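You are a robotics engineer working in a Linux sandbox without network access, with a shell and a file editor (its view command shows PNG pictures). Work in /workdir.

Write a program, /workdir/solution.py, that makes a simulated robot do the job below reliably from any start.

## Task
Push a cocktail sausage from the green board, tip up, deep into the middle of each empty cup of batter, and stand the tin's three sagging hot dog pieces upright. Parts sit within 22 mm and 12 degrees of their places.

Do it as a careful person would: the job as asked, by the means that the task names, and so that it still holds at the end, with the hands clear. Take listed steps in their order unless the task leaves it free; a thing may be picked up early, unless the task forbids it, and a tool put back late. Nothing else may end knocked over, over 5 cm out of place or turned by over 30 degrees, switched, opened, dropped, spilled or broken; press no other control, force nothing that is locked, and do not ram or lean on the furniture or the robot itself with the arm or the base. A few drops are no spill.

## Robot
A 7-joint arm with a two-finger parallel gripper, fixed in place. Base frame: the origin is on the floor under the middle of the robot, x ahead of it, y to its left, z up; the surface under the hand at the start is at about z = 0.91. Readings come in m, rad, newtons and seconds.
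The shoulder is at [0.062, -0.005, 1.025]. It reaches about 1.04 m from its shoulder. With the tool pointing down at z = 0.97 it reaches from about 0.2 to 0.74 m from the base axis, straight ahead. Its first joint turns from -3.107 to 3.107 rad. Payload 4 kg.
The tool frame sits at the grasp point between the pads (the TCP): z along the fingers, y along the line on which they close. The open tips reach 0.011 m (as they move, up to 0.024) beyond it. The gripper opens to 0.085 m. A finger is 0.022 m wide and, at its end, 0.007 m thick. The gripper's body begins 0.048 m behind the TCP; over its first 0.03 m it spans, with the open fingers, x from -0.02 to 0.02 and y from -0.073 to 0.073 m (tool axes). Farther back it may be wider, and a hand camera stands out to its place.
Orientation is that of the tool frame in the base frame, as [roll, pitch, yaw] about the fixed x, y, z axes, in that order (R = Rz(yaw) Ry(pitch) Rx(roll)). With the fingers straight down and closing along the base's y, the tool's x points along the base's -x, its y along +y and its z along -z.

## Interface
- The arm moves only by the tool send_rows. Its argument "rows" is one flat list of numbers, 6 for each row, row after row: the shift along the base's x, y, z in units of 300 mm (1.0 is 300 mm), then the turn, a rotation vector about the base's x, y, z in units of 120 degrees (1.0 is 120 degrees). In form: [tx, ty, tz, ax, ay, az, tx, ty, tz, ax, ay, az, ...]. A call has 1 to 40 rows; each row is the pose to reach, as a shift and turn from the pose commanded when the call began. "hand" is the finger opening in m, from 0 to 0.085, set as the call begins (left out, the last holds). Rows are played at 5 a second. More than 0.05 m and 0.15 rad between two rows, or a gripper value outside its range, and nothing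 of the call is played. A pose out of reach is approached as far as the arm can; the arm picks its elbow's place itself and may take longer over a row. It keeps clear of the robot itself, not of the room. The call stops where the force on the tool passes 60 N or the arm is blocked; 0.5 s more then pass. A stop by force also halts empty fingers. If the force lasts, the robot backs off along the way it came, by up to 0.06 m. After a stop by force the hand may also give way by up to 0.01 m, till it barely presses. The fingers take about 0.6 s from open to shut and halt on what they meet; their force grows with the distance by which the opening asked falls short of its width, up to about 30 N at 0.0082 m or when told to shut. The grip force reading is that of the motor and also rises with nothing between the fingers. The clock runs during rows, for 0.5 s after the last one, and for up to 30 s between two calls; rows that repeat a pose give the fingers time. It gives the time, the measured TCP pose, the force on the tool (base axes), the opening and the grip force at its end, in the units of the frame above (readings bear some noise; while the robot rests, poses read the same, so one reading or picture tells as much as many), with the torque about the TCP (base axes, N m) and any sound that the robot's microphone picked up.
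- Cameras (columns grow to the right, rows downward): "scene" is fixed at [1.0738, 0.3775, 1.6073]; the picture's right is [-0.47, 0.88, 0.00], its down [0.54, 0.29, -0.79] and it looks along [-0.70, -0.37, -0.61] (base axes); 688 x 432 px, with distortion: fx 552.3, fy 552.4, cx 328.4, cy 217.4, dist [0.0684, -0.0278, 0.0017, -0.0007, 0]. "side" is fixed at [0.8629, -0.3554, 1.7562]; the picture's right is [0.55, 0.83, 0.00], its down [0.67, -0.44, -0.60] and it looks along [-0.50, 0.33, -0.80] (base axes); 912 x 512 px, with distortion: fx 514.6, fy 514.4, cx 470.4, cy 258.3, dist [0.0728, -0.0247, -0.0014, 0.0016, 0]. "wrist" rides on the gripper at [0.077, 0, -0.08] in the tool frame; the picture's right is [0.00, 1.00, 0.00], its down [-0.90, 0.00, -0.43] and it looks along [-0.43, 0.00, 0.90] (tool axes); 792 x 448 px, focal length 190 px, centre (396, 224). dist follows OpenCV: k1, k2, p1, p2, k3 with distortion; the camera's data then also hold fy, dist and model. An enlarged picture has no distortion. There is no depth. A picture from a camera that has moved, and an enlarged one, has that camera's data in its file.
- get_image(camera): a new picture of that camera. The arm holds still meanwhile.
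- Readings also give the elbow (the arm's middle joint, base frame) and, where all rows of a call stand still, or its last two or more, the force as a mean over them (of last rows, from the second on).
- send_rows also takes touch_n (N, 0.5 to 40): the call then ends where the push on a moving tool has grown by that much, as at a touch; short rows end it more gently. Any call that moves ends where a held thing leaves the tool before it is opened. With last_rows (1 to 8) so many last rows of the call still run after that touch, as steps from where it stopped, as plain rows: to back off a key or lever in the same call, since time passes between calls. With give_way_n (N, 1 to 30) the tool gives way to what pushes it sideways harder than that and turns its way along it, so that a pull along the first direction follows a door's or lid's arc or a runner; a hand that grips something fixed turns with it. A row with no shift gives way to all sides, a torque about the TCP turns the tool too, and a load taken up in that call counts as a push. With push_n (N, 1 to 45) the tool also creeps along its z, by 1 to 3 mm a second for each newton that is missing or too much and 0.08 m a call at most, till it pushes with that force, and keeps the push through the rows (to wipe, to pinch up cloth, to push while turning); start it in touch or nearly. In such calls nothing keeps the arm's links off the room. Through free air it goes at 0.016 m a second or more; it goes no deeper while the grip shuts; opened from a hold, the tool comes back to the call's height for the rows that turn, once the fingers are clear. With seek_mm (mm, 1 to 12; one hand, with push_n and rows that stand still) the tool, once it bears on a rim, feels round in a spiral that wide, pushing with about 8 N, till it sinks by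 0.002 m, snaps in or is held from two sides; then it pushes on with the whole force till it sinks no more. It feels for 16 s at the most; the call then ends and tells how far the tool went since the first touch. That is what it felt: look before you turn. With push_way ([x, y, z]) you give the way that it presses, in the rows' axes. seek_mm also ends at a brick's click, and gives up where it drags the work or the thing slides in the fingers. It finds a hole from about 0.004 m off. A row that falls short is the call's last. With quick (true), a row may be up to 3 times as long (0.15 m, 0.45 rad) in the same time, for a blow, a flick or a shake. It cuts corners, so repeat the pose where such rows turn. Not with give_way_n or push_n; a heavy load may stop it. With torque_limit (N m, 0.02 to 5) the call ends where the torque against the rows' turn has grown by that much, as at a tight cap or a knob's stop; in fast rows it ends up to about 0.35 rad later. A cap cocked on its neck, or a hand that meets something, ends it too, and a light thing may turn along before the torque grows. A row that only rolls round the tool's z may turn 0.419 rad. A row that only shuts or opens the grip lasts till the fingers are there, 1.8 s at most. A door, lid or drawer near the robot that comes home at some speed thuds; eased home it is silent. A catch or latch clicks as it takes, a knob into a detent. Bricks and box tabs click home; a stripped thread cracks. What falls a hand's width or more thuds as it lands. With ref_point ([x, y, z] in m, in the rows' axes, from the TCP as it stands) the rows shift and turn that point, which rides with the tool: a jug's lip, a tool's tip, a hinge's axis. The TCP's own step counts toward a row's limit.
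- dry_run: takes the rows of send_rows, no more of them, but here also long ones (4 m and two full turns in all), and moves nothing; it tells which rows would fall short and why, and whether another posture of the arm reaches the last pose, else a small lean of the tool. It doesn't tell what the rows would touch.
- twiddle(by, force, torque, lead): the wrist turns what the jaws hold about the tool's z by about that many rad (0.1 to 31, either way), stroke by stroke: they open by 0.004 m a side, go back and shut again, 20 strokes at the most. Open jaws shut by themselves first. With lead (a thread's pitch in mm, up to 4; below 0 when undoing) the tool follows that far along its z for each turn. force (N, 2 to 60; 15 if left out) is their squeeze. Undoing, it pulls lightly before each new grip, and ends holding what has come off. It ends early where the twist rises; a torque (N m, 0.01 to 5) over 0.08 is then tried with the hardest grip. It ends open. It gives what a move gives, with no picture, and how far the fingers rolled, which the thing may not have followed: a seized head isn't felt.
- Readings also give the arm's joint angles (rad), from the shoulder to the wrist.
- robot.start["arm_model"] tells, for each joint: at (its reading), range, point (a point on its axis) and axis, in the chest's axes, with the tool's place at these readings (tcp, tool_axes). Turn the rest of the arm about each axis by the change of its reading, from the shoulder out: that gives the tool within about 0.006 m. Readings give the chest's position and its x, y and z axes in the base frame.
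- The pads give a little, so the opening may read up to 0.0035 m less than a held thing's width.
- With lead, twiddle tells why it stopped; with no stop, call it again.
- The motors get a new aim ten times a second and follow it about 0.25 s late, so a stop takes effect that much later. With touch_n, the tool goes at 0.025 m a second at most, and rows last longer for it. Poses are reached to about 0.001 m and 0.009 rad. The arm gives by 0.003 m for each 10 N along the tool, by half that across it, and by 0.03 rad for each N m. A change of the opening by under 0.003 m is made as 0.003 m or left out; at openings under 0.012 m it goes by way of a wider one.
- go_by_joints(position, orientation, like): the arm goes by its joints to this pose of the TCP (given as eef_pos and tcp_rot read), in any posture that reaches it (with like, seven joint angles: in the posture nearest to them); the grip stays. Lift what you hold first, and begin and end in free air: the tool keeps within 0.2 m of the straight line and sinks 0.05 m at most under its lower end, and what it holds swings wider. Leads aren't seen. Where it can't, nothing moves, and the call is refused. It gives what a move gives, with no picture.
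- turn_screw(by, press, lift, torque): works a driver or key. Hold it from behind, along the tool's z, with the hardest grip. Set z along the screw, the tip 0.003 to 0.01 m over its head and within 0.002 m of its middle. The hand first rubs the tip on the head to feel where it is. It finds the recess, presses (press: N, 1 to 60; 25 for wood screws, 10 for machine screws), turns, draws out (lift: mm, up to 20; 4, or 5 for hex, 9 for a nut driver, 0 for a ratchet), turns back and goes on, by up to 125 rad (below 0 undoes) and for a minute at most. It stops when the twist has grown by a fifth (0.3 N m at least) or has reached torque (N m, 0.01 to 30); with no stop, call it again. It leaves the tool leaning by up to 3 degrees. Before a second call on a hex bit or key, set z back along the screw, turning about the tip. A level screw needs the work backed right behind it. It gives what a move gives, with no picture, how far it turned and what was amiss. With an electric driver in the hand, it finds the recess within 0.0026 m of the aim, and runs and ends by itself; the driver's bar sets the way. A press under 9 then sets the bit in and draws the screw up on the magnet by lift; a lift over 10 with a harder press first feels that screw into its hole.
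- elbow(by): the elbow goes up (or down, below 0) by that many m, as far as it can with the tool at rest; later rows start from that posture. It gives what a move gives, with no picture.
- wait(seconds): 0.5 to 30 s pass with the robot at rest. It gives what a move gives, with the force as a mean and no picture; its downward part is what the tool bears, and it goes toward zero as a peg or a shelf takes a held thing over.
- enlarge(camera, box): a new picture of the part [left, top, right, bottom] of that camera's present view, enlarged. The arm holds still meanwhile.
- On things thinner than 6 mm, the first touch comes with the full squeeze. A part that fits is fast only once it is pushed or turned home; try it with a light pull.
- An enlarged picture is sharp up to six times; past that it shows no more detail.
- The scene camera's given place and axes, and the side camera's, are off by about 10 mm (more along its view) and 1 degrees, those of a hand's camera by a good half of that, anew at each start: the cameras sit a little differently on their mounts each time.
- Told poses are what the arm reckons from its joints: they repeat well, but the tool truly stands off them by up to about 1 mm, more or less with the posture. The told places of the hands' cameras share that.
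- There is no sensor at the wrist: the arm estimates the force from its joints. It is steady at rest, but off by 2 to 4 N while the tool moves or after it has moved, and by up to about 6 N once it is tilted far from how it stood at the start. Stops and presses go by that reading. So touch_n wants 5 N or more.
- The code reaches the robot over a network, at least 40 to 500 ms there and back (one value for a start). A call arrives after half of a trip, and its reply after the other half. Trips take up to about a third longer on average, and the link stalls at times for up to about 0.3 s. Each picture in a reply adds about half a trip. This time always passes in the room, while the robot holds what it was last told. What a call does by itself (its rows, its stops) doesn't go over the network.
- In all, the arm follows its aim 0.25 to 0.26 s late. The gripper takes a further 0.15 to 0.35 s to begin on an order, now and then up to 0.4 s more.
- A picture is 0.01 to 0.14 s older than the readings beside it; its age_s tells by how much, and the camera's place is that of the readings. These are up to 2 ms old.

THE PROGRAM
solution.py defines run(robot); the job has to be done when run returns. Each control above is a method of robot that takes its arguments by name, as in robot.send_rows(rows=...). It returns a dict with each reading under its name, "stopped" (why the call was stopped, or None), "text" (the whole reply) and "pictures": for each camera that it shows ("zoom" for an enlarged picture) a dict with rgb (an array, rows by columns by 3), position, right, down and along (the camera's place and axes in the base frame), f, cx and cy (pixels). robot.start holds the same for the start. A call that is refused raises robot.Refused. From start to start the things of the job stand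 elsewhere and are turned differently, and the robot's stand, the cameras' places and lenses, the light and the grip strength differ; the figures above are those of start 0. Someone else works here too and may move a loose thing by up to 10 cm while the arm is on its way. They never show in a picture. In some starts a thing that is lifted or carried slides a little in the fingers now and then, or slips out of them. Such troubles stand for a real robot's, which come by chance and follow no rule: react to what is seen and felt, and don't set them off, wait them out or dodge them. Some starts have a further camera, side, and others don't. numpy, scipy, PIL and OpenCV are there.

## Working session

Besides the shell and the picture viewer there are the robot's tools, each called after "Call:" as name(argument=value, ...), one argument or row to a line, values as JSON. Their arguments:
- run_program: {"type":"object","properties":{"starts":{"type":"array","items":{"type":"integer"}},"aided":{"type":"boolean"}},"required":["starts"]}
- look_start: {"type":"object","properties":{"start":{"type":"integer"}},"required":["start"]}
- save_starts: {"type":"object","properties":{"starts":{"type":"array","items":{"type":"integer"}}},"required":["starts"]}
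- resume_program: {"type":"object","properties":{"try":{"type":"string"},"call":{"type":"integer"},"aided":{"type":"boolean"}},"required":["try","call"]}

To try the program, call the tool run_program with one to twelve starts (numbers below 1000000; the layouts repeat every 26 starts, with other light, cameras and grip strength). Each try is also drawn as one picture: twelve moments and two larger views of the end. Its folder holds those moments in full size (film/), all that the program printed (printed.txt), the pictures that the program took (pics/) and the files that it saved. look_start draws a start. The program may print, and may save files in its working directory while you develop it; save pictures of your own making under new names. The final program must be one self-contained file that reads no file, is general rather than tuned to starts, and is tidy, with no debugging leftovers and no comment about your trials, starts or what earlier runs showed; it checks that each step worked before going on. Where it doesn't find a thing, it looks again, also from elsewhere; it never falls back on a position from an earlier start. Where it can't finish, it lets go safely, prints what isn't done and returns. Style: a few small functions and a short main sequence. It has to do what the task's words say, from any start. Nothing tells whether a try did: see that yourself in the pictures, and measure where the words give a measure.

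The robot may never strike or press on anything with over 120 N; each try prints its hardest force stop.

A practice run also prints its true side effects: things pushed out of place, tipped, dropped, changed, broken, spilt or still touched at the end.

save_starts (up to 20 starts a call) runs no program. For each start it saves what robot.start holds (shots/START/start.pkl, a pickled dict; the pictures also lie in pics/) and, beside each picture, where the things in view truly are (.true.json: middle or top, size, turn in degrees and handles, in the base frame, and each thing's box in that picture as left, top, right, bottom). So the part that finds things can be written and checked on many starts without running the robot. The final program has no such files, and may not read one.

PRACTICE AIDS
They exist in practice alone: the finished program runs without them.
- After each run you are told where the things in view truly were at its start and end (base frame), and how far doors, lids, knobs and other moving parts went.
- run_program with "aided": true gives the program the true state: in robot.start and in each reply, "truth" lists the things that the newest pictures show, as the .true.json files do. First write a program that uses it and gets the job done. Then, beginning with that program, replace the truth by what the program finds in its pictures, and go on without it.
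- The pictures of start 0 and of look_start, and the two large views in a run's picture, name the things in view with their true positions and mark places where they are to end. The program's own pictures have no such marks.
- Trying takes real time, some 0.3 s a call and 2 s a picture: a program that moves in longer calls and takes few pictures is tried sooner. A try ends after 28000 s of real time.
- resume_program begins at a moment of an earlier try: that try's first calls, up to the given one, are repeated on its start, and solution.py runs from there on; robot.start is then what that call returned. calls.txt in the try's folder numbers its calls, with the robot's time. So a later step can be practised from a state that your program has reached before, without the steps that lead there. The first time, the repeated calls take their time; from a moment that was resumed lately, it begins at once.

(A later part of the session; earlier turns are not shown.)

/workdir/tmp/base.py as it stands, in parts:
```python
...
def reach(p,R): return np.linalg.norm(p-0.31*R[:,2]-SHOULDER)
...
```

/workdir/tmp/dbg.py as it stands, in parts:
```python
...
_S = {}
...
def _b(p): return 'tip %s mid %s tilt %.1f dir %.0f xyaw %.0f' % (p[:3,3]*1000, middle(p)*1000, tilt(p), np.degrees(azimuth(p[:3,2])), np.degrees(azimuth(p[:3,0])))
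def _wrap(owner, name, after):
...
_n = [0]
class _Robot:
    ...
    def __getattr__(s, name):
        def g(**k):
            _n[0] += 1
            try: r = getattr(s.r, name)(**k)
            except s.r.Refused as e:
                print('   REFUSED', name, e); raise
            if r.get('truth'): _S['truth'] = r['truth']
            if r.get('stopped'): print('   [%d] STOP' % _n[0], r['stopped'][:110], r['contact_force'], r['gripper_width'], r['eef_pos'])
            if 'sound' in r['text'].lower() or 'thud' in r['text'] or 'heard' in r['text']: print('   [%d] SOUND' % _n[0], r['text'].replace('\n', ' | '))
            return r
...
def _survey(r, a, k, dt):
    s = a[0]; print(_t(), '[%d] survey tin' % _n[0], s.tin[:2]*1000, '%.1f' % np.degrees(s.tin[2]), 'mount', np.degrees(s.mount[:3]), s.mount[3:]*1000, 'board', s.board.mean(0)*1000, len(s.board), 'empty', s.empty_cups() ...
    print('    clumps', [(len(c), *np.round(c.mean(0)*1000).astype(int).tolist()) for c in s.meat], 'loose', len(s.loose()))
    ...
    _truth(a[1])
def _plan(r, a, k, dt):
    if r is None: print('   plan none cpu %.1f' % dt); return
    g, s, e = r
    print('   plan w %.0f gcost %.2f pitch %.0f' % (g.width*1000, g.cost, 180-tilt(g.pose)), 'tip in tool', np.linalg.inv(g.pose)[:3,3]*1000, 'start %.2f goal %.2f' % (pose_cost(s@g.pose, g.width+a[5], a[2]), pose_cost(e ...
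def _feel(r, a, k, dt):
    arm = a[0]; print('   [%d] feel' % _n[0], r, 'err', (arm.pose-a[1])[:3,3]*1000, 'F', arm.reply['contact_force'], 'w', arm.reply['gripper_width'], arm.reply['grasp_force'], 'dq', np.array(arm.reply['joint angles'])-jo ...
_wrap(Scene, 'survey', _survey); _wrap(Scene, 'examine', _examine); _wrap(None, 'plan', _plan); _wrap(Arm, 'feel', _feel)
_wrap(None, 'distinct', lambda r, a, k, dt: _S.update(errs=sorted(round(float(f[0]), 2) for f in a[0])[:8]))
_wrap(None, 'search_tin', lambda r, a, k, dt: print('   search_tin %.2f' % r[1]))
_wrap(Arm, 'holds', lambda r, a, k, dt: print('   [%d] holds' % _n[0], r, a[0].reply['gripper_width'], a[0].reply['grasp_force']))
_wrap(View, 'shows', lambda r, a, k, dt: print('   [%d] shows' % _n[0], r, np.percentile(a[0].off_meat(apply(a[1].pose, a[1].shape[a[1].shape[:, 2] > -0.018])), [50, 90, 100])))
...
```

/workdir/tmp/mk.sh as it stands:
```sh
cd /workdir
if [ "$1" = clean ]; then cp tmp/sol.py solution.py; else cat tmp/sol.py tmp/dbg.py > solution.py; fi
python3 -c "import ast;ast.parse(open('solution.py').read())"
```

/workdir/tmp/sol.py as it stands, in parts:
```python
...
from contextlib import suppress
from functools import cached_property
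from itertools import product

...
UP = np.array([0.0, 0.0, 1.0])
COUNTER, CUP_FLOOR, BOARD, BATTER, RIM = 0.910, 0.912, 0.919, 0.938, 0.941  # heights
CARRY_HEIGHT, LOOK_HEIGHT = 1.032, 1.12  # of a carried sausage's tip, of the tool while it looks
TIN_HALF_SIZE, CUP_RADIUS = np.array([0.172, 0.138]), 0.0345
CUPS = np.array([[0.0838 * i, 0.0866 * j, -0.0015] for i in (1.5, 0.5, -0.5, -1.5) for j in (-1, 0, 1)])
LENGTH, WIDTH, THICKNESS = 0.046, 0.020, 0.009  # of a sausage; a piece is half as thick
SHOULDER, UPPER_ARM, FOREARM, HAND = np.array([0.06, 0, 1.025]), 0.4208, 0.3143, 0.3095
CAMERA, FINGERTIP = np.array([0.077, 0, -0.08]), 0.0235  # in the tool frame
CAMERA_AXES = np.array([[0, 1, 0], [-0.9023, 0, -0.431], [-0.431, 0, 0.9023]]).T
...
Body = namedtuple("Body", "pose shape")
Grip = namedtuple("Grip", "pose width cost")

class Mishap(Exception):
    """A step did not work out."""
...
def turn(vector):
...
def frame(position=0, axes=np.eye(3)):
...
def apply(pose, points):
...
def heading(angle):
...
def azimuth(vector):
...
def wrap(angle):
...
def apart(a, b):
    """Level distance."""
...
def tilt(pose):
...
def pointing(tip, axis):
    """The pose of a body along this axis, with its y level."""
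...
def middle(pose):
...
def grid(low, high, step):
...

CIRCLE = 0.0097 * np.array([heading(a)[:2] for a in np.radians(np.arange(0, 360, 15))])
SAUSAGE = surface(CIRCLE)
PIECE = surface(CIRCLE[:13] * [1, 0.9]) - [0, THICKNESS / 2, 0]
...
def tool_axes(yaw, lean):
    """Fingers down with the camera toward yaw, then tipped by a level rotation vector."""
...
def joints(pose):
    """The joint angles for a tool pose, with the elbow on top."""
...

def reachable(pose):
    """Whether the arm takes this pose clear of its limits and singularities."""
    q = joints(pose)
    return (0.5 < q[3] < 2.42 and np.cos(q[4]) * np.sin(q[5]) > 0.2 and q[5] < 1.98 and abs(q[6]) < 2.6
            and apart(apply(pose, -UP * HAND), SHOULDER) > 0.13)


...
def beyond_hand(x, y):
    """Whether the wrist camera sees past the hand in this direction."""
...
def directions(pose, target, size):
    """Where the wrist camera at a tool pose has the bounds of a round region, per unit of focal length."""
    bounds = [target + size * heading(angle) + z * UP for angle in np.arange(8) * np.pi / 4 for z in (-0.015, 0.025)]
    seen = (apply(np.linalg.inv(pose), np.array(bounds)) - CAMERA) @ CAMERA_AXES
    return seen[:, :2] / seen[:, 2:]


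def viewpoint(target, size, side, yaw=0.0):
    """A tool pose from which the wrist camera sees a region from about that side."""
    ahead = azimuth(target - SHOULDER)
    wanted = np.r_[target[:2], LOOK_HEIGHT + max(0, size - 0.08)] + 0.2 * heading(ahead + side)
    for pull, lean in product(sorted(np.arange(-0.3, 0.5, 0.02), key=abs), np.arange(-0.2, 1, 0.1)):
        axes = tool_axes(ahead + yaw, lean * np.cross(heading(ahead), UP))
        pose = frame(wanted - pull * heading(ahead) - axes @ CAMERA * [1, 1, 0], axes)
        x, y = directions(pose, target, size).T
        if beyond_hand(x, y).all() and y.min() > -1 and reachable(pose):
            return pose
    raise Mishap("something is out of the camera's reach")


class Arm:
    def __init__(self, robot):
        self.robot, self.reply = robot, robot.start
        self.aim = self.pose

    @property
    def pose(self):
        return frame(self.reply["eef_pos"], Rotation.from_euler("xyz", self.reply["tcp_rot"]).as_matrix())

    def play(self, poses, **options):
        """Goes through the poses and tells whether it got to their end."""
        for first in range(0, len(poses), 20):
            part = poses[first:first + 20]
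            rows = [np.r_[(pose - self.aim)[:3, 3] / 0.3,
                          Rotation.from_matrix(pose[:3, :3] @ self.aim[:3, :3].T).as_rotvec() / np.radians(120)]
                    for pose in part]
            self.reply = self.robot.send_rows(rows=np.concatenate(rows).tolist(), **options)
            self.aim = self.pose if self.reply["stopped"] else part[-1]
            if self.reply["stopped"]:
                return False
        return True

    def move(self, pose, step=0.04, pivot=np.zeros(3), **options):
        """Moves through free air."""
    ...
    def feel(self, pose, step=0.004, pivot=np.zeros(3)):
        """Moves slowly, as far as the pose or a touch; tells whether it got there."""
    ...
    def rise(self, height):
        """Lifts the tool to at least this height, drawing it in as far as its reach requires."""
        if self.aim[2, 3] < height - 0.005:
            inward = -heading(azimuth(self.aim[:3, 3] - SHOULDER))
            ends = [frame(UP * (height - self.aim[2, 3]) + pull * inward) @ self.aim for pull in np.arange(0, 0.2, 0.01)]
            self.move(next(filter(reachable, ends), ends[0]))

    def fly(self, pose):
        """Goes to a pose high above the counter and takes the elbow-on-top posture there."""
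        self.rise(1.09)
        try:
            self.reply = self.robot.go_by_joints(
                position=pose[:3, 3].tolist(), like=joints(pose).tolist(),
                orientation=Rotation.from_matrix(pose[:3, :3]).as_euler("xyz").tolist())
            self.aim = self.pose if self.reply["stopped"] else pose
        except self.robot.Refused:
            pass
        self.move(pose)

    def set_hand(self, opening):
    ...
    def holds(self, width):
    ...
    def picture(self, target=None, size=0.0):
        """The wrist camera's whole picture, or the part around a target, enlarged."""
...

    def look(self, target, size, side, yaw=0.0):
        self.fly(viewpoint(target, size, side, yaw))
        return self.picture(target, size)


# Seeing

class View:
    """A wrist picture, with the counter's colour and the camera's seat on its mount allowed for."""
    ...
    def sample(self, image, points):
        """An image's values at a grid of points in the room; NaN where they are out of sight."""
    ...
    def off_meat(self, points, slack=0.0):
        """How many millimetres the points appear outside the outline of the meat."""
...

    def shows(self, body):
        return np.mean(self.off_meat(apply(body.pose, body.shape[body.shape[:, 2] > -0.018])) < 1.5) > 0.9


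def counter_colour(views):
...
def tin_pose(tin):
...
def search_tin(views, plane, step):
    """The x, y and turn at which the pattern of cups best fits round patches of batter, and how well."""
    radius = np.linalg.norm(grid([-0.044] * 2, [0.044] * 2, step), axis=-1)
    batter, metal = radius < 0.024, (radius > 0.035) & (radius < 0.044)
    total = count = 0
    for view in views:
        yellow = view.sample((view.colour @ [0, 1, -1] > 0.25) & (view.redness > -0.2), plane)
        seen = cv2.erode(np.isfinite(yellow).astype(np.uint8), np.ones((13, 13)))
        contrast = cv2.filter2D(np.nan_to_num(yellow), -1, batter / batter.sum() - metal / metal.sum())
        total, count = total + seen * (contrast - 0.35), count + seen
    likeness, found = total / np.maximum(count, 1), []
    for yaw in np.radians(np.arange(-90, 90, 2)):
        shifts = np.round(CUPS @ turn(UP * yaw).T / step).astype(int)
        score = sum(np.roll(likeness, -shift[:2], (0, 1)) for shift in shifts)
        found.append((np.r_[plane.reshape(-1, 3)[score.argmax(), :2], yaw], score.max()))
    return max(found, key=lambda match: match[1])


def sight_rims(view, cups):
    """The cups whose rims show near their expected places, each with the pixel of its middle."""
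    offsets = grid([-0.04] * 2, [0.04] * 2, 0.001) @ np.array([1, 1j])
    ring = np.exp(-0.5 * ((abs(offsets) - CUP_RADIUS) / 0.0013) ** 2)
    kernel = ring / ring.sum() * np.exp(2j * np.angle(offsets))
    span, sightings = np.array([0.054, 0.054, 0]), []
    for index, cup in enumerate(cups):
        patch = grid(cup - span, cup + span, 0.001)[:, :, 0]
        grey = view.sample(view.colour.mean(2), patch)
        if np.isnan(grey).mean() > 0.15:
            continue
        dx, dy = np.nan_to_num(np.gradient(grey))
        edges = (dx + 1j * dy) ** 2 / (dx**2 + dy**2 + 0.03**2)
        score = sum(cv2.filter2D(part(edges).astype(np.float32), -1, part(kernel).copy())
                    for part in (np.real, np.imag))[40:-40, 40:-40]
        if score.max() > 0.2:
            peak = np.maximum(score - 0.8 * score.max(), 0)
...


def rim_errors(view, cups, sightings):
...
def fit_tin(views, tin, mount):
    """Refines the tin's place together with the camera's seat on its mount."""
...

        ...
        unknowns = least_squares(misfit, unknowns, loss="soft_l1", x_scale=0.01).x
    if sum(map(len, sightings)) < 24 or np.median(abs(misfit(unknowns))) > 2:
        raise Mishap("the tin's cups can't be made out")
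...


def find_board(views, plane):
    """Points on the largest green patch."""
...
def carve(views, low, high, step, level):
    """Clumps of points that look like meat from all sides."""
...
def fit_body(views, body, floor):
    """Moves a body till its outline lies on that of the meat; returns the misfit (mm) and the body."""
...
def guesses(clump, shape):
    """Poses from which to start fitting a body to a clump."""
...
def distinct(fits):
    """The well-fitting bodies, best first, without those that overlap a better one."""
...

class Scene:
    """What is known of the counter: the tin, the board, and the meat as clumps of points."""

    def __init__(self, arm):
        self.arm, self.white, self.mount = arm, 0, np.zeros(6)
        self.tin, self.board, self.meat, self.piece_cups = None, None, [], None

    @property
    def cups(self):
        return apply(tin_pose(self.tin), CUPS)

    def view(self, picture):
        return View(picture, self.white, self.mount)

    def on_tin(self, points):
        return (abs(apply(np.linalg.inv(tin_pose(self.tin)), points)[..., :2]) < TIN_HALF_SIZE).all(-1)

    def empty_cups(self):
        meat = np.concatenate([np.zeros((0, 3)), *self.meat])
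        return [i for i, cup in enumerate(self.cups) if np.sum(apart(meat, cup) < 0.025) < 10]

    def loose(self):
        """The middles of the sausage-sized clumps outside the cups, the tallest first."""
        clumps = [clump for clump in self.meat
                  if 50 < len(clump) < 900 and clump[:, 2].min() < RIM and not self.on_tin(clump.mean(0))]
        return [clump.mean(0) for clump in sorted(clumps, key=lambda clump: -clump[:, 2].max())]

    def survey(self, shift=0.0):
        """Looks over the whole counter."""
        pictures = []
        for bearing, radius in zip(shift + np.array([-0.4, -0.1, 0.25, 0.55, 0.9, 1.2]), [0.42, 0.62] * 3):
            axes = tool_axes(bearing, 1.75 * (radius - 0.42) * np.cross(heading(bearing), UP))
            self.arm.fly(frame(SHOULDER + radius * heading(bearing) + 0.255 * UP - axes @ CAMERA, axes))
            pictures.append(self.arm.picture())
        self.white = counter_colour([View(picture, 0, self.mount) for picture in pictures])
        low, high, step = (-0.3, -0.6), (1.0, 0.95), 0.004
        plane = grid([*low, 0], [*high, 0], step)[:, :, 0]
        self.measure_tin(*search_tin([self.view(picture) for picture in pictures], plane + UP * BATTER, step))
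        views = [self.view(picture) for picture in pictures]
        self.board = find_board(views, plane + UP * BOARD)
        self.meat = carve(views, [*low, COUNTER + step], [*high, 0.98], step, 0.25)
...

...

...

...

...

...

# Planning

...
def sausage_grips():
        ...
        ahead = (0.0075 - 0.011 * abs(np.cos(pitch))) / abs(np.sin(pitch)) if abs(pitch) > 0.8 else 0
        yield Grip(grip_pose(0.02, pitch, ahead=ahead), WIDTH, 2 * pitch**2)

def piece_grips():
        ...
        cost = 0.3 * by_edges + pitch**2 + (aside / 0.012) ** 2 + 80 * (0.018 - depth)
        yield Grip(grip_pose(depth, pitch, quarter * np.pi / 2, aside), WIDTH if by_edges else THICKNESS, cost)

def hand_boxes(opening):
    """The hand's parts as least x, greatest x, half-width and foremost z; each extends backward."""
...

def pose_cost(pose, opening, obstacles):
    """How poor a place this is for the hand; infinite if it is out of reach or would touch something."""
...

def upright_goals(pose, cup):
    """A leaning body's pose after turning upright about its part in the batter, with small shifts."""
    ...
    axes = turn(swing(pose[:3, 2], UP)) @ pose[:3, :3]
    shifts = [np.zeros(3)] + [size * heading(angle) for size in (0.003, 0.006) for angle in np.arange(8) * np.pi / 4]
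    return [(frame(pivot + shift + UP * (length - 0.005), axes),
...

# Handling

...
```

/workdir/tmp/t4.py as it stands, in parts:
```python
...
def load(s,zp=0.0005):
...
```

```bash
cd /workdir && python3 - <<'EOF'
s=open('tmp/sol.py').read()
def sub(a,b):
    global s
    assert s.count(a)==1,(s.count(a),a); s=s.replace(a,b)
def cut(a,b,new):
    global s
    i=s.index(a); j=s.index(b,i) if b else len(s); s=s[:i]+new+s[j:]
sub('CAMERA, FINGERTIP =','MAST = np.array([-0.065, 0.165, 0])  # the pole on the robot\'s stand\nCAMERA, FINGERTIP =')
sub('Grip = namedtuple("Grip", "pose width cost")','Grip = namedtuple("Grip", "pose width play cost")\nPlan = namedtuple("Plan", "cost grip start goal")')
sub('''def reachable(pose):
    """Whether the arm takes this pose clear of its limits and singularities."""
    q = joints(pose)
    return (0.5 < q[3] < 2.42 and np.cos(q[4]) * np.sin(q[5]) > 0.2 and q[5] < 1.98 and abs(q[6]) < 2.6
            and apart(apply(pose, -UP * HAND), SHOULDER) > 0.13)
''','''def mast_gap(pose):
    """How far the arm stays from the mast, seen from above, with the elbow on top."""
    return apart(np.linspace(SHOULDER, apply(pose, -UP * HAND), 15), MAST).min()
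''')
cut('def viewpoint(','class Arm:','')
sub('''        self.aim = self.pose

    @property''','''        self.aim, self.missed = self.pose, []

    @property''')
sub('''    def play(self, poses''','''    def reaches(self, pose):
        """Whether a pose is clear of the arm's limits, the mast, and poses that it has failed to reach."""
        q, hand = joints(pose), apply(pose, np.outer(np.linspace(-HAND, 0, 4), UP))
        return (0.5 < q[3] < 2.42 and np.cos(q[4]) * np.sin(q[5]) > 0.2 and q[5] < 1.98 and abs(q[6]) < 2.6
                and apart(hand, SHOULDER).min() > 0.13 and apart(hand, MAST).min() > 0.16
                and all(np.linalg.norm((pose - other) * [1, 1, 1, 3]) > 0.35 for other in self.missed))

    def play(self, poses''')
sub('''            self.aim = self.pose
            raise Mishap("the arm fell short")''','''            self.aim = self.pose
            self.missed.append(pose)
            raise Mishap("the arm fell short")''')
sub('filter(reachable, ends)','filter(self.reaches, ends)')
sub('''        try:
            self.reply = self.robot.go_by_joints(''','''        with suppress(self.robot.Refused):
            self.reply = self.robot.go_by_joints(''')
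sub('''        except self.robot.Refused:
            pass
''','')
cut('    def look(self, target','# Seeing','''    def viewpoints(self, target, size, side, yaw, spread):
        """Tool poses from which the wrist camera sees a region from about that side, the best first."""
        ahead = azimuth(target - SHOULDER)
        wanted = np.r_[target[:2], LOOK_HEIGHT + max(0, size - 0.06)] + spread * heading(ahead + side)
        leans = [tool_axes(ahead + yaw, lean * np.cross(heading(ahead), UP)) for lean in np.arange(-0.2, 1, 0.1)]
        shifts = grid([-0.39, -0.39, 0], [0.39, 0.39, 0], 0.03).reshape(-1, 3)
        for shift, axes in product(shifts[np.linalg.norm(shifts, axis=1).argsort()], leans):
            pose = frame(wanted + shift - axes @ CAMERA * [1, 1, 0], axes)
            x, y = directions(pose, target, size).T
            if beyond_hand(x, y).all() and y.min() > -1 and self.reaches(pose) and mast_gap(pose) > 0.085:
                yield pose

    def look(self, target, size, side, yaw=0.0, spread=0.2):
        for pose in islice(self.viewpoints(target, size, side, yaw, spread), 3):
            with suppress(Mishap):
                self.fly(pose)
                return self.picture(target, size)
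        raise Mishap("something is out of the camera's reach")


''')
sub('from itertools import product','from itertools import islice, product')
sub('''    bounds = [target + size * heading(angle) + z * UP for angle in np.arange(8) * np.pi / 4 for z in (-0.015, 0.025)]
    seen = (apply(np.linalg.inv(pose), np.array(bounds)) - CAMERA) @ CAMERA_AXES
''','''    bounds = np.r_[target + size * COMPASS - UP * 0.015, target + size * COMPASS + UP * 0.025]
    seen = (apply(np.linalg.inv(pose), bounds) - CAMERA) @ CAMERA_AXES
''')
sub('CIRCLE = 0.0097','COMPASS = np.array([heading(a) for a in np.radians(np.arange(0, 360, 45))])\nCIRCLE = 0.0097')
sub('''    def shows(self, body):
        return np.mean(self.off_meat(apply(body.pose, body.shape[body.shape[:, 2] > -0.018])) < 1.5) > 0.9''','''    def shows(self, body, millimetres=2.0):
        nose = apply(body.pose, body.shape[body.shape[:, 2] > -0.018])
        return np.mean(self.off_meat(nose) < millimetres) > 0.9''')
sub('''best fits round patches of batter, and how well."""''','''best fits round patches of batter."""''')
sub('''        yellow = view.sample((view.colour @ [0, 1, -1] > 0.25) & (view.redness > -0.2), plane)
        seen = cv2.erode(np.isfinite(yellow).astype(np.uint8), np.ones((13, 13)))''','''        yellow = view.sample(view.colour @ [0.5, 0.5, -1], plane)
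        seen = cv2.erode(np.uint8(np.isfinite(yellow)), np.ones(radius.shape))''')
sub("total + seen * (contrast - 0.35), count + seen","total + seen * contrast, count + seen")
sub("    return max(found, key=lambda match: match[1])\n","    return max(found, key=lambda match: match[1])[0]\n")
sub("np.isnan(grey).mean() > 0.15","np.isnan(grey).mean() > 0.35")
sub("if sum(map(len, sightings)) < 24 or","if len({cup for seen in sightings for cup, _ in seen}) < len(CUPS) or")
cut('class Scene:','# Planning','''class Scene:
    """What is known of the counter: the tin, the board, and the meat as clumps of points."""

    def __init__(self, arm):
        self.arm, self.white, self.mount = arm, 0, np.zeros(6)
        self.tin, self.board, self.meat = None, None, []
        self.piece_cups = None
        self.finished = {}  # for each cup that was seen to be in order, the bodies in it

    @property
    def cups(self):
        return apply(tin_pose(self.tin), CUPS)

    def view(self, picture):
        return View(picture, self.white, self.mount)

    def on_tin(self, points):
        return (abs(apply(np.linalg.inv(tin_pose(self.tin)), points)[..., :2]) < TIN_HALF_SIZE).all(-1)

    def empty_cups(self):
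        meat = np.concatenate([np.zeros((0, 3)), *(clump for clump in self.meat if clump[:, 2].min() < 0.95)])
        return [i for i, cup in enumerate(self.cups) if np.sum(apart(meat, cup) < 0.025) < 20]

    def loose(self):
        """The middles of the sausage-sized clumps outside the cups, the tallest first."""
        clumps = [clump for clump in self.meat
                  if 50 < len(clump) < 900 and clump[:, 2].min() < RIM and not self.on_tin(clump.mean(0))]
        return [clump.mean(0) for clump in sorted(clumps, key=lambda clump: -np.percentile(clump[:, 2], 80))]

    def forget(self, spot, radius):
        self.meat = [clump for clump in self.meat if apart(clump.mean(0), spot) > radius]

    def survey(self, shift=0.0):
        """Looks over the whole counter."""
        pictures = []
        for bearing, (radius, lean) in zip(shift + np.linspace(-0.5, 1.25, 8), [(0.4, -0.1), (0.6, 0.3)] * 4):
            axes = tool_axes(bearing, lean * np.cross(heading(bearing), UP))
            self.arm.fly(frame(SHOULDER + radius * heading(bearing) + 0.255 * UP - axes @ CAMERA, axes))
            pictures.append(self.arm.picture())
        self.white = counter_colour([View(picture, 0, self.mount) for picture in pictures])
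        low, high, step = (-0.3, -0.6), (1.0, 0.95), 0.004
        plane = grid([*low, 0], [*high, 0], step)[:, :, 0]
        self.measure_tin(search_tin([self.view(picture) for picture in pictures], plane + UP * BATTER, step))
        views = [self.view(picture) for picture in pictures]
        self.board = find_board(views, plane + UP * BOARD)
        self.meat = carve(views, [*low, COUNTER + step], [*high, 0.98], step, 0.25)
        if self.piece_cups is None:
            self.piece_cups = [i for i in range(len(CUPS)) if i not in self.empty_cups()]

    def measure_tin(self, rough):
        """Looks at the tin more closely, and checks that the finished cups are still as they were."""
        before = rough if self.tin is None else self.tin
        rough[2] = before[2] + wrap(2 * (rough[2] - before[2])) / 2
        views = [self.view(self.arm.look(tin_pose(rough)[:3, 3], 0.16, side, yaw, spread))
                 for side, yaw, spread in ((1.5, 1.5, 0.04), (0, 0, 0.1), (np.pi, 0, 0.1), (-1.5, -1.5, 0.04))]
        self.tin, self.mount = fit_tin(views, rough, self.mount)
        shift = tin_pose(self.tin) @ np.linalg.inv(tin_pose(before))
        for cup, bodies in list(self.finished.items()):
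            self.finished[cup] = [Body(shift @ body.pose, body.shape) for body in bodies]
            if not all(view.shows(body, 3) for view in views for body in self.finished[cup]):
                del self.finished[cup]

    def tin_in_place(self):
        view = self.view(self.arm.picture())
        errors = np.linalg.norm(rim_errors(view, self.cups, sight_rims(view, self.cups)), axis=1)
        return np.sum(errors < 0.004) > len(errors) / 2

    def examine(self, spot, shape, expected=()):
        """Looks at a spot from several sides; returns the bodies there, the nearest first."""
        sides = [0, 2.1, -2.1] if shape is SAUSAGE else [0, 1.25, 2.5, -2.5, -1.25]
        views = [self.view(self.arm.look(spot, 0.05, side)) for side in sides]
        floor = BATTER if self.on_tin(spot) else COUNTER
        clumps = carve(views, [*spot[:2] - 0.05, floor + 0.004], [*spot[:2] + 0.05, 0.99], 0.0015, 0.19)
        starts = [pose for clump in clumps for pose in guesses(clump, shape)] + list(expected)
        bodies = distinct([fit_body(views, Body(pose, shape), floor) for pose in starts])
        return sorted(map(self.settled, bodies), key=lambda body: apart(middle(body.pose), spot))

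    def settled(self, body):
        """The body squared with the board or the counter, if it seems to stand or lie on one."""
        centre, axis = middle(body.pose), body.pose[:3, 2]
        if self.on_tin(centre):
            return body
        if tilt(body.pose) < 20:
            return Body(frame(apply(body.pose, -UP * 0.012) + UP * 0.012), body.shape)
        for height in (COUNTER + WIDTH / 2, BOARD + WIDTH / 2):
            if abs(tilt(body.pose) - 90) < 6 and abs(centre[2] - height) < 0.004:
                return Body(pointing([*body.pose[:2, 3], height], heading(azimuth(axis))), body.shape)
        return Body(pointing(body.pose[:3, 3], axis), body.shape)


''')
sub("WIDTH, 2 * pitch**2)","WIDTH, 0.016, 2 * pitch**2)")
sub("WIDTH if by_edges else THICKNESS, cost)","WIDTH if by_edges else THICKNESS, 0.01, cost)")
cut('def pose_cost(','def upright_goals','''class Site:
    """Body poses to choose from, each with a cost of its own, and what the hand must keep off there."""

    def __init__(self, scene, options, bodies=()):
        self.arm, self.options = scene.arm, list(options)
        top = apply(tin_pose(scene.tin), grid([*-TIN_HALF_SIZE, 0], [*TIN_HALF_SIZE, 0], 0.003).reshape(-1, 3))
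        top = top[apart(top[:, None], scene.cups).min(1) > CUP_RADIUS - 0.002]
        meat = np.concatenate([np.zeros((0, 3)), *scene.meat, *(apply(body.pose, body.shape) for body in bodies)])
        centre = np.mean([pose[:3, 3] for pose, _ in self.options], axis=0)
        self.obstacles = [points[apart(points, centre) < 0.22] for points in (np.r_[top, scene.board], meat)]

    def cost(self, pose, opening):
        """How poor a place this is for the hand; infinite if it is out of reach or would touch something."""
        if not all(map(self.arm.reaches, (pose, pose @ frame(-UP * 0.05), frame(UP * 0.07) @ pose))):
            return np.inf
        x0, x1, half, front = hand_boxes(opening).T[..., None]
        drops = np.minimum(x0 * pose[2, 0], x1 * pose[2, 0]) - half * abs(pose[2, 1]) + front * pose[2, 2]
        gaps = [pose[2, 3] + drops.min() - COUNTER]
        for points in self.obstacles:
            x, y, z = apply(np.linalg.inv(pose), points).T
            outside = [np.maximum(x0 - x, x - x1), abs(y) - half, z - front]
            gaps.append(np.sqrt(sum(np.maximum(part, 0) ** 2 for part in outside).min(initial=1)))
        if min(gaps) < 0.001:
            return np.inf
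        strain = 0.05 * joints(pose)[6] ** 2 + (1 + pose[2, 2]) + 15 * max(0, 0.09 - mast_gap(pose))
        return strain + sum(3 * np.exp(-gap / 0.004) for gap in gaps)

    def best(self, grip, play):
        """The least cost of using a grip here, and the body pose that has it."""
        costs = [extra + self.cost(pose @ grip.pose, grip.width + play) for pose, extra in self.options]
        return min(costs), self.options[int(np.argmin(costs))][0]


def plan(grips, origin, destination):
    """The best way to take a body from one site to another; its cost is infinite if there is none."""
    best = Plan(np.inf, None, None, None)
    for grip in sorted(grips, key=lambda grip: grip.cost):
        if grip.cost < best.cost:
            taking, start = origin.best(grip, grip.play)
            if grip.cost + taking < best.cost:
                leaving, goal = destination.best(grip, grip.play / 2)
                best = min(best, Plan(grip.cost + taking + leaving, grip, start, goal), key=lambda way: way.cost)
    return best


def spun(pose, count=24):
    """A round body's poses about its own axis, at no cost."""
    return [(pose @ frame(0, turn(UP * angle)), 0) for angle in np.arange(count) * 2 * np.pi / count]


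def cup_site(scene, cup):
    """Upright on a cup's floor; the camera is best kept over the tin, away from what stands around it."""
    poses = spun(frame([*scene.cups[cup][:2], CUP_FLOOR + LENGTH + 0.001]))
    return Site(scene, [(pose, 20 * max(0, apart(apply(pose, CAMERA), scene.tin) - 0.17)) for pose, _ in poses])


def board_spots(scene):
    centre = scene.board.mean(0)
    along = np.linalg.svd(scene.board - centre, full_matrices=False)[2][0]
    return [centre + offset * along for offset in (0, -0.07, 0.07)]


def standing_site(scene):
    return Site(scene, [option for spot in board_spots(scene) for option in spun(frame(spot + UP * LENGTH))])


def lying_site(scene):
    """Lying on the board, at the cost of being stood up from there."""
    standing, options = standing_site(scene), []
    for spot, way in product(board_spots(scene), COMPASS):
        poses = spun(pointing(spot + UP * WIDTH / 2 + way * LENGTH / 2, way), 2)
        onward = plan(sausage_grips(), Site(scene, poses), standing).cost
        options += [(pose, onward) for pose, _ in poses]
    return Site(scene, options)


def plan_sausage(scene, body, others, cup):
    """A way into the cup; failing that, a way to stand the sausage on the board, or to lay it there."""
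    origin = Site(scene, spun(body.pose), others)
    sites = [partial(cup_site, cup=cup), standing_site, lying_site]
    for site in sites if tilt(body.pose) < 45 else sites[1:]:
        way = plan(sausage_grips(), origin, site(scene))
        if way.grip:
            return way
    raise Mishap("no grip fits a sausage")


''')
sub("from functools import cached_property","from functools import cached_property, partial")
sub("[np.zeros(3)] + [size * heading(angle) for size in (0.003, 0.006) for angle in np.arange(8) * np.pi / 4]","[np.zeros(3), *0.003 * COMPASS, *0.006 * COMPASS]")
cut('# Handling',None,'''def plan_straightening(scene, body, others, cup):
    round_body = body.shape is SAUSAGE
    ways = [plan(sausage_grips() if round_body else piece_grips(),
                 Site(scene, [option], others), Site(scene, upright_goals(option[0], cup), others))
            for option in spun(body.pose, 12 if round_body else 1)]
    way = min(ways, key=lambda way: way.cost)
    if not way.grip:
        raise Mishap("no grip fits what leans in a cup")
    return way


# Handling

def take(scene, body, way):
    """Closes the fingers on a body, after a last look that it is still there."""
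    arm, grip, pose = scene.arm, way.grip, way.start @ way.grip.pose
    arm.move(frame(UP * 0.03) @ pose @ frame(-UP * 0.05), hand=grip.width + grip.play)
    arm.move(pose @ frame(-UP * 0.05))
    if not scene.view(arm.picture(body.pose[:3, 3], 0.03)).shows(body):
        raise Mishap("it is no longer where it was seen")
    if not arm.feel(pose):
        raise Mishap("the fingers met something")
    arm.set_hand(grip.width - 0.005)
    if not arm.holds(grip.width):
        raise Mishap("the grip missed")


def let_go(arm, opening):
    arm.set_hand(opening)
    arm.move(arm.aim @ frame(-UP * 0.05), step=0.01)


def carry(arm, grip, goal):
    """Carries the held sausage low over the counter till it hangs above its goal."""
    def raised(body_pose):
        height = CARRY_HEIGHT - LENGTH * (1 - body_pose[2, 2]) / 2
        return frame(UP * (height - body_pose[2, 3])) @ body_pose @ grip.pose

    tip = np.linalg.inv(grip.pose)
    arm.move(raised(arm.aim @ tip), step=0.02)
    arm.move(raised(goal), step=0.03, pivot=tip[:3, 3])
    if not arm.holds(grip.width):
        raise Mishap("the sausage slipped out")


def lower(arm, grip, goal):
    arm.move(frame(UP * 0.04) @ goal @ grip.pose, step=0.015)
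    arm.feel(goal @ grip.pose, step=0.003)
    let_go(arm, grip.width + 0.75 * grip.play)


def straighten(scene, body, way):
    """Turns a body in the batter upright and pushes it to the cup's floor; returns its new pose."""
    arm, grip, goal = scene.arm, way.grip, way.goal
    take(scene, body, way)
    arm.feel(goal @ grip.pose, pivot=apply(np.linalg.inv(grip.pose), -UP * 0.035))
    arm.feel(frame(UP * (CUP_FLOOR + LENGTH + 0.002 - goal[2, 3])) @ goal @ grip.pose, step=0.0015)
    arm.play([frame(UP * 0.001) @ arm.pose])
    end = arm.pose @ np.linalg.inv(grip.pose)
    let_go(arm, grip.width + grip.play / 2)
    return end


def tend(scene, index, expected=()):
    """Looks at what stands in a cup, and sets right what leans or sticks out."""
    cup = scene.cups[index]
    shape, count, limit = (PIECE, 2, 12) if index in scene.piece_cups else (SAUSAGE, 1, 8)
    for _ in range(5):
        bodies = [body for body in scene.examine(cup, shape, expected)
                  if apart(apply(body.pose, -UP * 0.04), cup) < CUP_RADIUS]
        if len(bodies) < count:
            raise Mishap("what is in a cup can't be made out")
        scene.forget(cup, 0.042)
        worst, *others = sorted(bodies, key=lambda body: -tilt(body.pose))
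        if tilt(worst.pose) < limit and (shape is PIECE or worst.pose[2, 3] < CUP_FLOOR + LENGTH + 0.006):
            scene.meat += [apply(body.pose, body.shape) for body in bodies]
            scene.finished[index] = bodies
            return
        straightened = straighten(scene, worst, plan_straightening(scene, worst, others, cup))
        expected = [straightened] + [body.pose for body in others]
    raise Mishap("something in a cup won't stay upright")


def plant(scene, spot, cup):
    """Brings the sausage at a spot into a cup; one that lies is first stood up on the board."""
    for _ in range(4):
        bodies = scene.examine(spot, SAUSAGE)
        scene.forget(spot, 0.015)
        if not bodies or apart(middle(bodies[0].pose), spot) > 0.03:
            return
        way = plan_sausage(scene, bodies[0], bodies[1:], cup)
        take(scene, bodies[0], way)
        carry(scene.arm, way.grip, way.goal)
        goal, spot = way.goal, middle(way.goal)
        if scene.on_tin(spot) and not scene.tin_in_place():
            scene.survey()
            goal = cup_site(scene, cup).best(way.grip, way.grip.play / 2)[1]
            scene.arm.move(frame(UP * 0.12) @ goal @ way.grip.pose)
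        lower(scene.arm, way.grip, goal)
        if scene.on_tin(middle(goal)):
            return tend(scene, cup, [goal])
    raise Mishap("a sausage won't stand up")


def fill_cups(scene):
    for cup in set(range(len(CUPS))) - {*scene.piece_cups, *scene.finished, *scene.empty_cups()}:
        tend(scene, cup)
    while scene.loose() and scene.empty_cups():
        plant(scene, scene.loose()[0], scene.empty_cups()[0])


def stand_pieces(scene, first):
    cups = [cup for cup in scene.piece_cups if cup not in scene.finished]
    for cup in np.roll(cups, -first):
        tend(scene, int(cup))


def recover(scene):
    """Frees the hand after a mishap; a sausage that it carries is first set down on the board."""
    arm = scene.arm
    with suppress(Mishap, arm.robot.Refused):
        if arm.holds(WIDTH) and arm.aim[2, 3] > 1:
            arm.fly(frame([*scene.board.mean(0)[:2], 1.09], arm.aim[:3, :3]))
            arm.feel(frame(-UP * 0.15) @ arm.aim)
        if arm.aim[2, 3] < 1.02:
            let_go(arm, min(0.085, arm.reply["gripper_width"] + 0.008))


def run(robot):
    scene, most, idle = Scene(Arm(robot)), 0, 0
    while idle < 4:
        try:
            scene.survey(shift=(0, 0.12, -0.12)[idle % 3])
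            if len(scene.finished) == len(CUPS):
                break
            fill_cups(scene)
            if not scene.empty_cups():
                stand_pieces(scene, idle)
        except (Mishap, robot.Refused) as mishap:
            print("Looking again:", mishap)
            recover(scene)
        idle = 0 if len(scene.finished) > most else idle + 1
        most = max(most, len(scene.finished))
    print("Cups in order:", len(scene.finished))
''')
open('tmp/sol.py','w').write(s)
s=open('tmp/dbg.py').read()
cut("def _plan(","def _feel","""def _plan(r, a, k, dt):
    c, g, s, e = r
    print('   plan cost %.2f w %.0f gcost %.2f pitch %.0f' % (c, g.width*1000, g.cost, 180-tilt(g.pose)), 'tip in tool', np.linalg.inv(g.pose)[:3,3]*1000, 'q', joints(s@g.pose)[[3,4,5,6]], joints(e@g.pose)[[3,4,5,6]], 'to', _b(e), 'cpu %.1f' % dt)
""")
sub("_wrap(None, 'plan', _plan)","_wrap(None, 'plan_sausage', _plan); _wrap(None, 'plan_straightening', _plan)")
cut("_wrap(None, 'search_tin'","_wrap(Arm, 'holds'","")
sub("'empty', s.empty_cups(),","'empty', s.empty_cups(), 'finished', sorted(s.finished),")
sub("print('   REFUSED', name, e); raise","print('   [%d] refused' % _n[0], name, e, np.round(k.get('position', 0), 2), np.round(k.get('like', 0), 1), _S['arm'].reply['joint angles']); _n[0] -= 1; raise")
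open('tmp/dbg.py','w').write(s)
EOF
sh tmp/mk.sh; cd tmp; cat > t11.py <<'EOF'
# every view point and plan in all layouts, from the truth
import sys,json,glob,time; sys.path.insert(0,'/workdir/tmp')
from sol import *
import sol
np.set_printoptions(precision=2,suppress=True,linewidth=190)
def layout(s):
    T={}
    for f in glob.glob(f'/workdir/shots/{s}/pics/*.true.json'):
        for t in json.load(open(f))['things']: T[(t['name'],tuple(t['centre']))]=t
    S=[t for t in T.values() if t['name']=='cocktail sausage']
    t=[t for t in T.values() if t['name']=='hot dog piece' and t.get('tilt')==45][0]
    a=np.radians(t['yaw']-174); a=wrap(a); c=np.r_[t['centre'][:2],0]+turn(UP*a)@[0.046,0.027,0]
    return S,np.r_[c[:2],a]
class R: start=dict(eef_pos=[.4,0,1.2],tcp_rot=[np.pi,0,0])
def scene_of(s):
    S,tin=layout(s); sc=Scene(Arm(R)); sc.tin=tin
    sc.board=apply(frame([*apply(tin_pose(tin),np.array([-0.003,-0.472,0]))[:2],BOARD],tin_pose(tin)[:3,:3]),grid([-.13,-.062,0],[.13,.062,0],.004).reshape(-1,3))
    return S,sc
def P(tip,tl,d,xy):
    a=turn(np.cross(UP,heading(np.radians(d)))*np.radians(tl)); 
    w=min(np.radians(np.arange(360)),key=lambda w:abs(wrap(azimuth(a@heading(w))-np.radians(xy))))
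    return frame(np.array(tip)/1000-[.4993,.3001,0],a@turn(UP*w))
PIECES={7:[P([450.6,256.4,959],44.5,-103,172),P([461.2,307.5,972],6.5,-128,9)],8:[P([426.8,376.1,967.5],28.5,-174,141),P([462.7,405.4,975.7],10.5,141,-14)],11:[P([351.8,371.5,958.3],35.7,-161,-153),P([382.3,402.4,967],5,108,-1)]}
def d(w): return 'c%.1f p%.0f w%.0f'%(w.cost,180-tilt(w.grip.pose),w.grip.width*1000)
if __name__=='__main__':
  for s in map(int,sys.argv[1:]):
    S,sc=scene_of(s); t0=time.time(); sp=[]; out=[]
    for Q,size,sides in [(np.array(t['centre']),.05,[(0,0,.2),(2.1,0,.2),(-2.1,0,.2)]) for t in S]+[(c,.05,[(x,0,.2) for x in (0,2.1,-2.1)]) for c in sc.cups]+[(tin_pose(sc.tin)[:3,3],.16,((1.5, 1.5, 0.04), (0, 0, 0.1), (np.pi, 0, 0.1), (-1.5, -1.5, 0.04)))]:
        D=np.array([apply(next(sc.arm.viewpoints(Q,size,*x)),CAMERA)-Q for x in sides]); U=D/np.linalg.norm(D,axis=1)[:,None]; sp.append(np.degrees(np.arccos((U@U.T).min())))
    T=frame([*sc.tin[:2],0],turn(UP*sc.tin[2])); pcs={k:[Body(T@p,PIECE) for p in v] for k,v in PIECES.items()}
    sc.meat=[apply(b.pose,b.shape) for v in pcs.values() for b in v]
    B=[]
    for t in sorted(S,key=lambda t:-t['centre'][2]):
        c=np.array(t['centre']); ax=UP
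        if t['tilt']>45:
            ax=heading(np.radians(t['yaw']+90)); near=sc.board[apart(sc.board,c).argmin()]; ax*=np.sign(ax@(c-near))
        B.append(Body(pointing(c+ax*.023,ax),SAUSAGE))
    sc.meat+=[apply(b.pose,b.shape) for b in B]
    for b in B:
        sc.forget(middle(b.pose),.015); cup=sc.empty_cups()[0]; o=[]
        for k in range(4):
            try: w=plan_sausage(sc,b,[],cup)
            except Mishap: o.append('FAIL'); break
            o.append(d(w)); b=sc.settled(Body(w.goal,SAUSAGE))
            if sc.on_tin(middle(w.goal)): sc.meat.append(apply(w.goal,SAUSAGE)); break
        if len(o)>1 or w.cost>2.5 or 'FAIL' in o: out.append('>'.join(o))
    for k,(a,b) in pcs.items():
        sc.forget(sc.cups[k],.042)
        try: w=plan_straightening(sc,a,[b],sc.cups[k]); out.append('| '+d(w)+' m%.2f'%mast_gap(w.start@w.grip.pose)); sc.meat+=[apply(w.goal,PIECE),apply(b.pose,PIECE)]
        except Mishap: out.append('| FAIL')
    print(s,'spread %.0f'%min(sp[:-1]),np.linalg.norm(D[:,:2],axis=1),*out,'%.0fs'%(time.time()-t0),flush=True)
EOF
(python3 t11.py $(seq 0 2 25) > a.txt & python3 t11.py $(seq 1 2 25) > b.txt; wait); cat a.txt b.txt | sort -n
```

```text
0 spread 60 [0.04 0.03 0.1  0.06] | c5.2 p30 w20 m0.21 | c2.3 p15 w9 m0.20 | c5.0 p15 w9 m0.19 3s
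1 spread 59 [0.04 0.08 0.1  0.04] | c5.2 p30 w20 m0.21 | c2.3 p15 w9 m0.20 | c4.9 p30 w9 m0.19 3s
2 spread 54 [0.04 0.05 0.1  0.04] | c5.3 p30 w20 m0.20 | c2.3 p15 w9 m0.16 | c4.9 p30 w9 m0.13 3s
3 spread 53 [0.04 0.03 0.1  0.04] | c5.3 p30 w20 m0.19 | c2.3 p15 w9 m0.14 | c5.0 p15 w9 m0.10 3s
4 spread 50 [0.08 0.03 0.1  0.07] | c5.3 p30 w20 m0.19 | c2.3 p15 w9 m0.15 | c5.0 p15 w9 m0.11 3s
5 spread 52 [0.04 0.01 0.1  0.05] c4.0 p50 w20>c0.7 p0 w20 | c5.2 p30 w20 m0.17 | c2.3 p15 w9 m0.13 | c5.1 p15 w9 m0.08 3s
6 spread 50 [0.08 0.03 0.1  0.07] | c5.3 p30 w20 m0.19 | c2.3 p15 w9 m0.15 | c5.0 p15 w9 m0.11 3s
7 spread 52 [0.04 0.01 0.1  0.05] | c5.2 p30 w20 m0.17 | c2.3 p15 w9 m0.13 | c5.1 p15 w9 m0.08 3s
8 spread 59 [0.04 0.05 0.1  0.04] | c5.3 p30 w20 m0.21 | c2.3 p15 w9 m0.21 | c4.9 p30 w9 m0.20 3s
9 spread 50 [0.08 0.03 0.1  0.07] | c5.3 p30 w20 m0.19 | c2.3 p15 w9 m0.15 | c5.0 p15 w9 m0.11 3s
10 spread 58 [0.07 0.03 0.1  0.08] c2.6 p30 w20 c10.5 p70 w20>c4.2 p50 w20>c0.8 p0 w20 | FAIL | c2.8 p30 w9 m0.18 | c5.2 p15 w9 m0.10 4s
11 spread 50 [0.04 0.04 0.1  0.04] | c5.2 p30 w20 m0.17 | c2.3 p15 w9 m0.11 | c5.4 p15 w9 m0.06 3s
12 spread 50 [0.08 0.03 0.1  0.07] c13.7 p100 w20>c3.9 p40 w20>c0.7 p0 w20 | c5.3 p30 w20 m0.19 | c2.3 p15 w9 m0.15 | c5.0 p15 w9 m0.11 5s
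13 spread 47 [0.11 0.02 0.1  0.07] | c5.2 p15 w20 m0.18 | c2.3 p15 w9 m0.11 | c5.3 p15 w9 m0.07 3s
14 spread 52 [0.04 0.01 0.1  0.05] c4.0 p50 w20>c0.7 p0 w20 | c5.2 p30 w20 m0.17 | c2.3 p15 w9 m0.13 | c5.1 p15 w9 m0.08 3s
15 spread 59 [0.04 0.08 0.1  0.04] | c5.2 p30 w20 m0.21 | c2.3 p15 w9 m0.20 | c4.9 p30 w9 m0.19 3s
16 spread 56 [0.04 0.05 0.1  0.04] c12.4 p90 w20>c3.9 p40 w20>c0.7 p0 w20 | c5.3 p30 w20 m0.19 | c2.3 p15 w9 m0.14 | c4.9 p30 w9 m0.11 5s
17 spread 48 [0.08 0.01 0.1  0.1 ] c5.0 p60 w20>c0.7 p0 w20 | c5.3 p15 w20 m0.19 | c2.3 p15 w9 m0.14 | c5.0 p15 w9 m0.10 3s
18 spread 59 [0.04 0.08 0.1  0.04] | c5.2 p30 w20 m0.21 | c2.3 p15 w9 m0.20 | c4.9 p30 w9 m0.19 3s
19 spread 53 [0.04 0.03 0.1  0.04] c4.8 p60 w20>c0.7 p0 w20 | c5.3 p30 w20 m0.19 | c2.3 p15 w9 m0.14 | c5.0 p15 w9 m0.10 3s
20 spread 59 [0.04 0.08 0.1  0.04] | c5.2 p30 w20 m0.21 | c2.3 p15 w9 m0.20 | c4.9 p30 w9 m0.19 3s
21 spread 54 [0.04 0.05 0.1  0.04] c3.2 p30 w20 | c5.3 p30 w20 m0.20 | c2.3 p15 w9 m0.16 | c4.9 p30 w9 m0.13 3s
22 spread 53 [0.04 0.03 0.1  0.04] c12.4 p90 w20>c3.9 p40 w20>c0.7 p0 w20 | c5.3 p30 w20 m0.19 | c2.3 p15 w9 m0.14 | c5.0 p15 w9 m0.10 5s
23 spread 53 [0.04 0.03 0.1  0.04] c12.3 p90 w20>c3.9 p40 w20>c0.7 p0 w20 | c5.3 p30 w20 m0.19 | c2.3 p15 w9 m0.14 | c5.0 p15 w9 m0.10 5s
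24 spread 60 [0.08 0.04 0.1  0.11] c2.6 p30 w20 | c5.2 p15 w20 m0.21 | c2.3 p15 w9 m0.20 | c5.0 p15 w9 m0.19 3s
25 spread 60 [0.04 0.03 0.1  0.06] | c5.2 p30 w20 m0.21 | c2.3 p15 w9 m0.20 | c5.0 p15 w9 m0.19 3s
```

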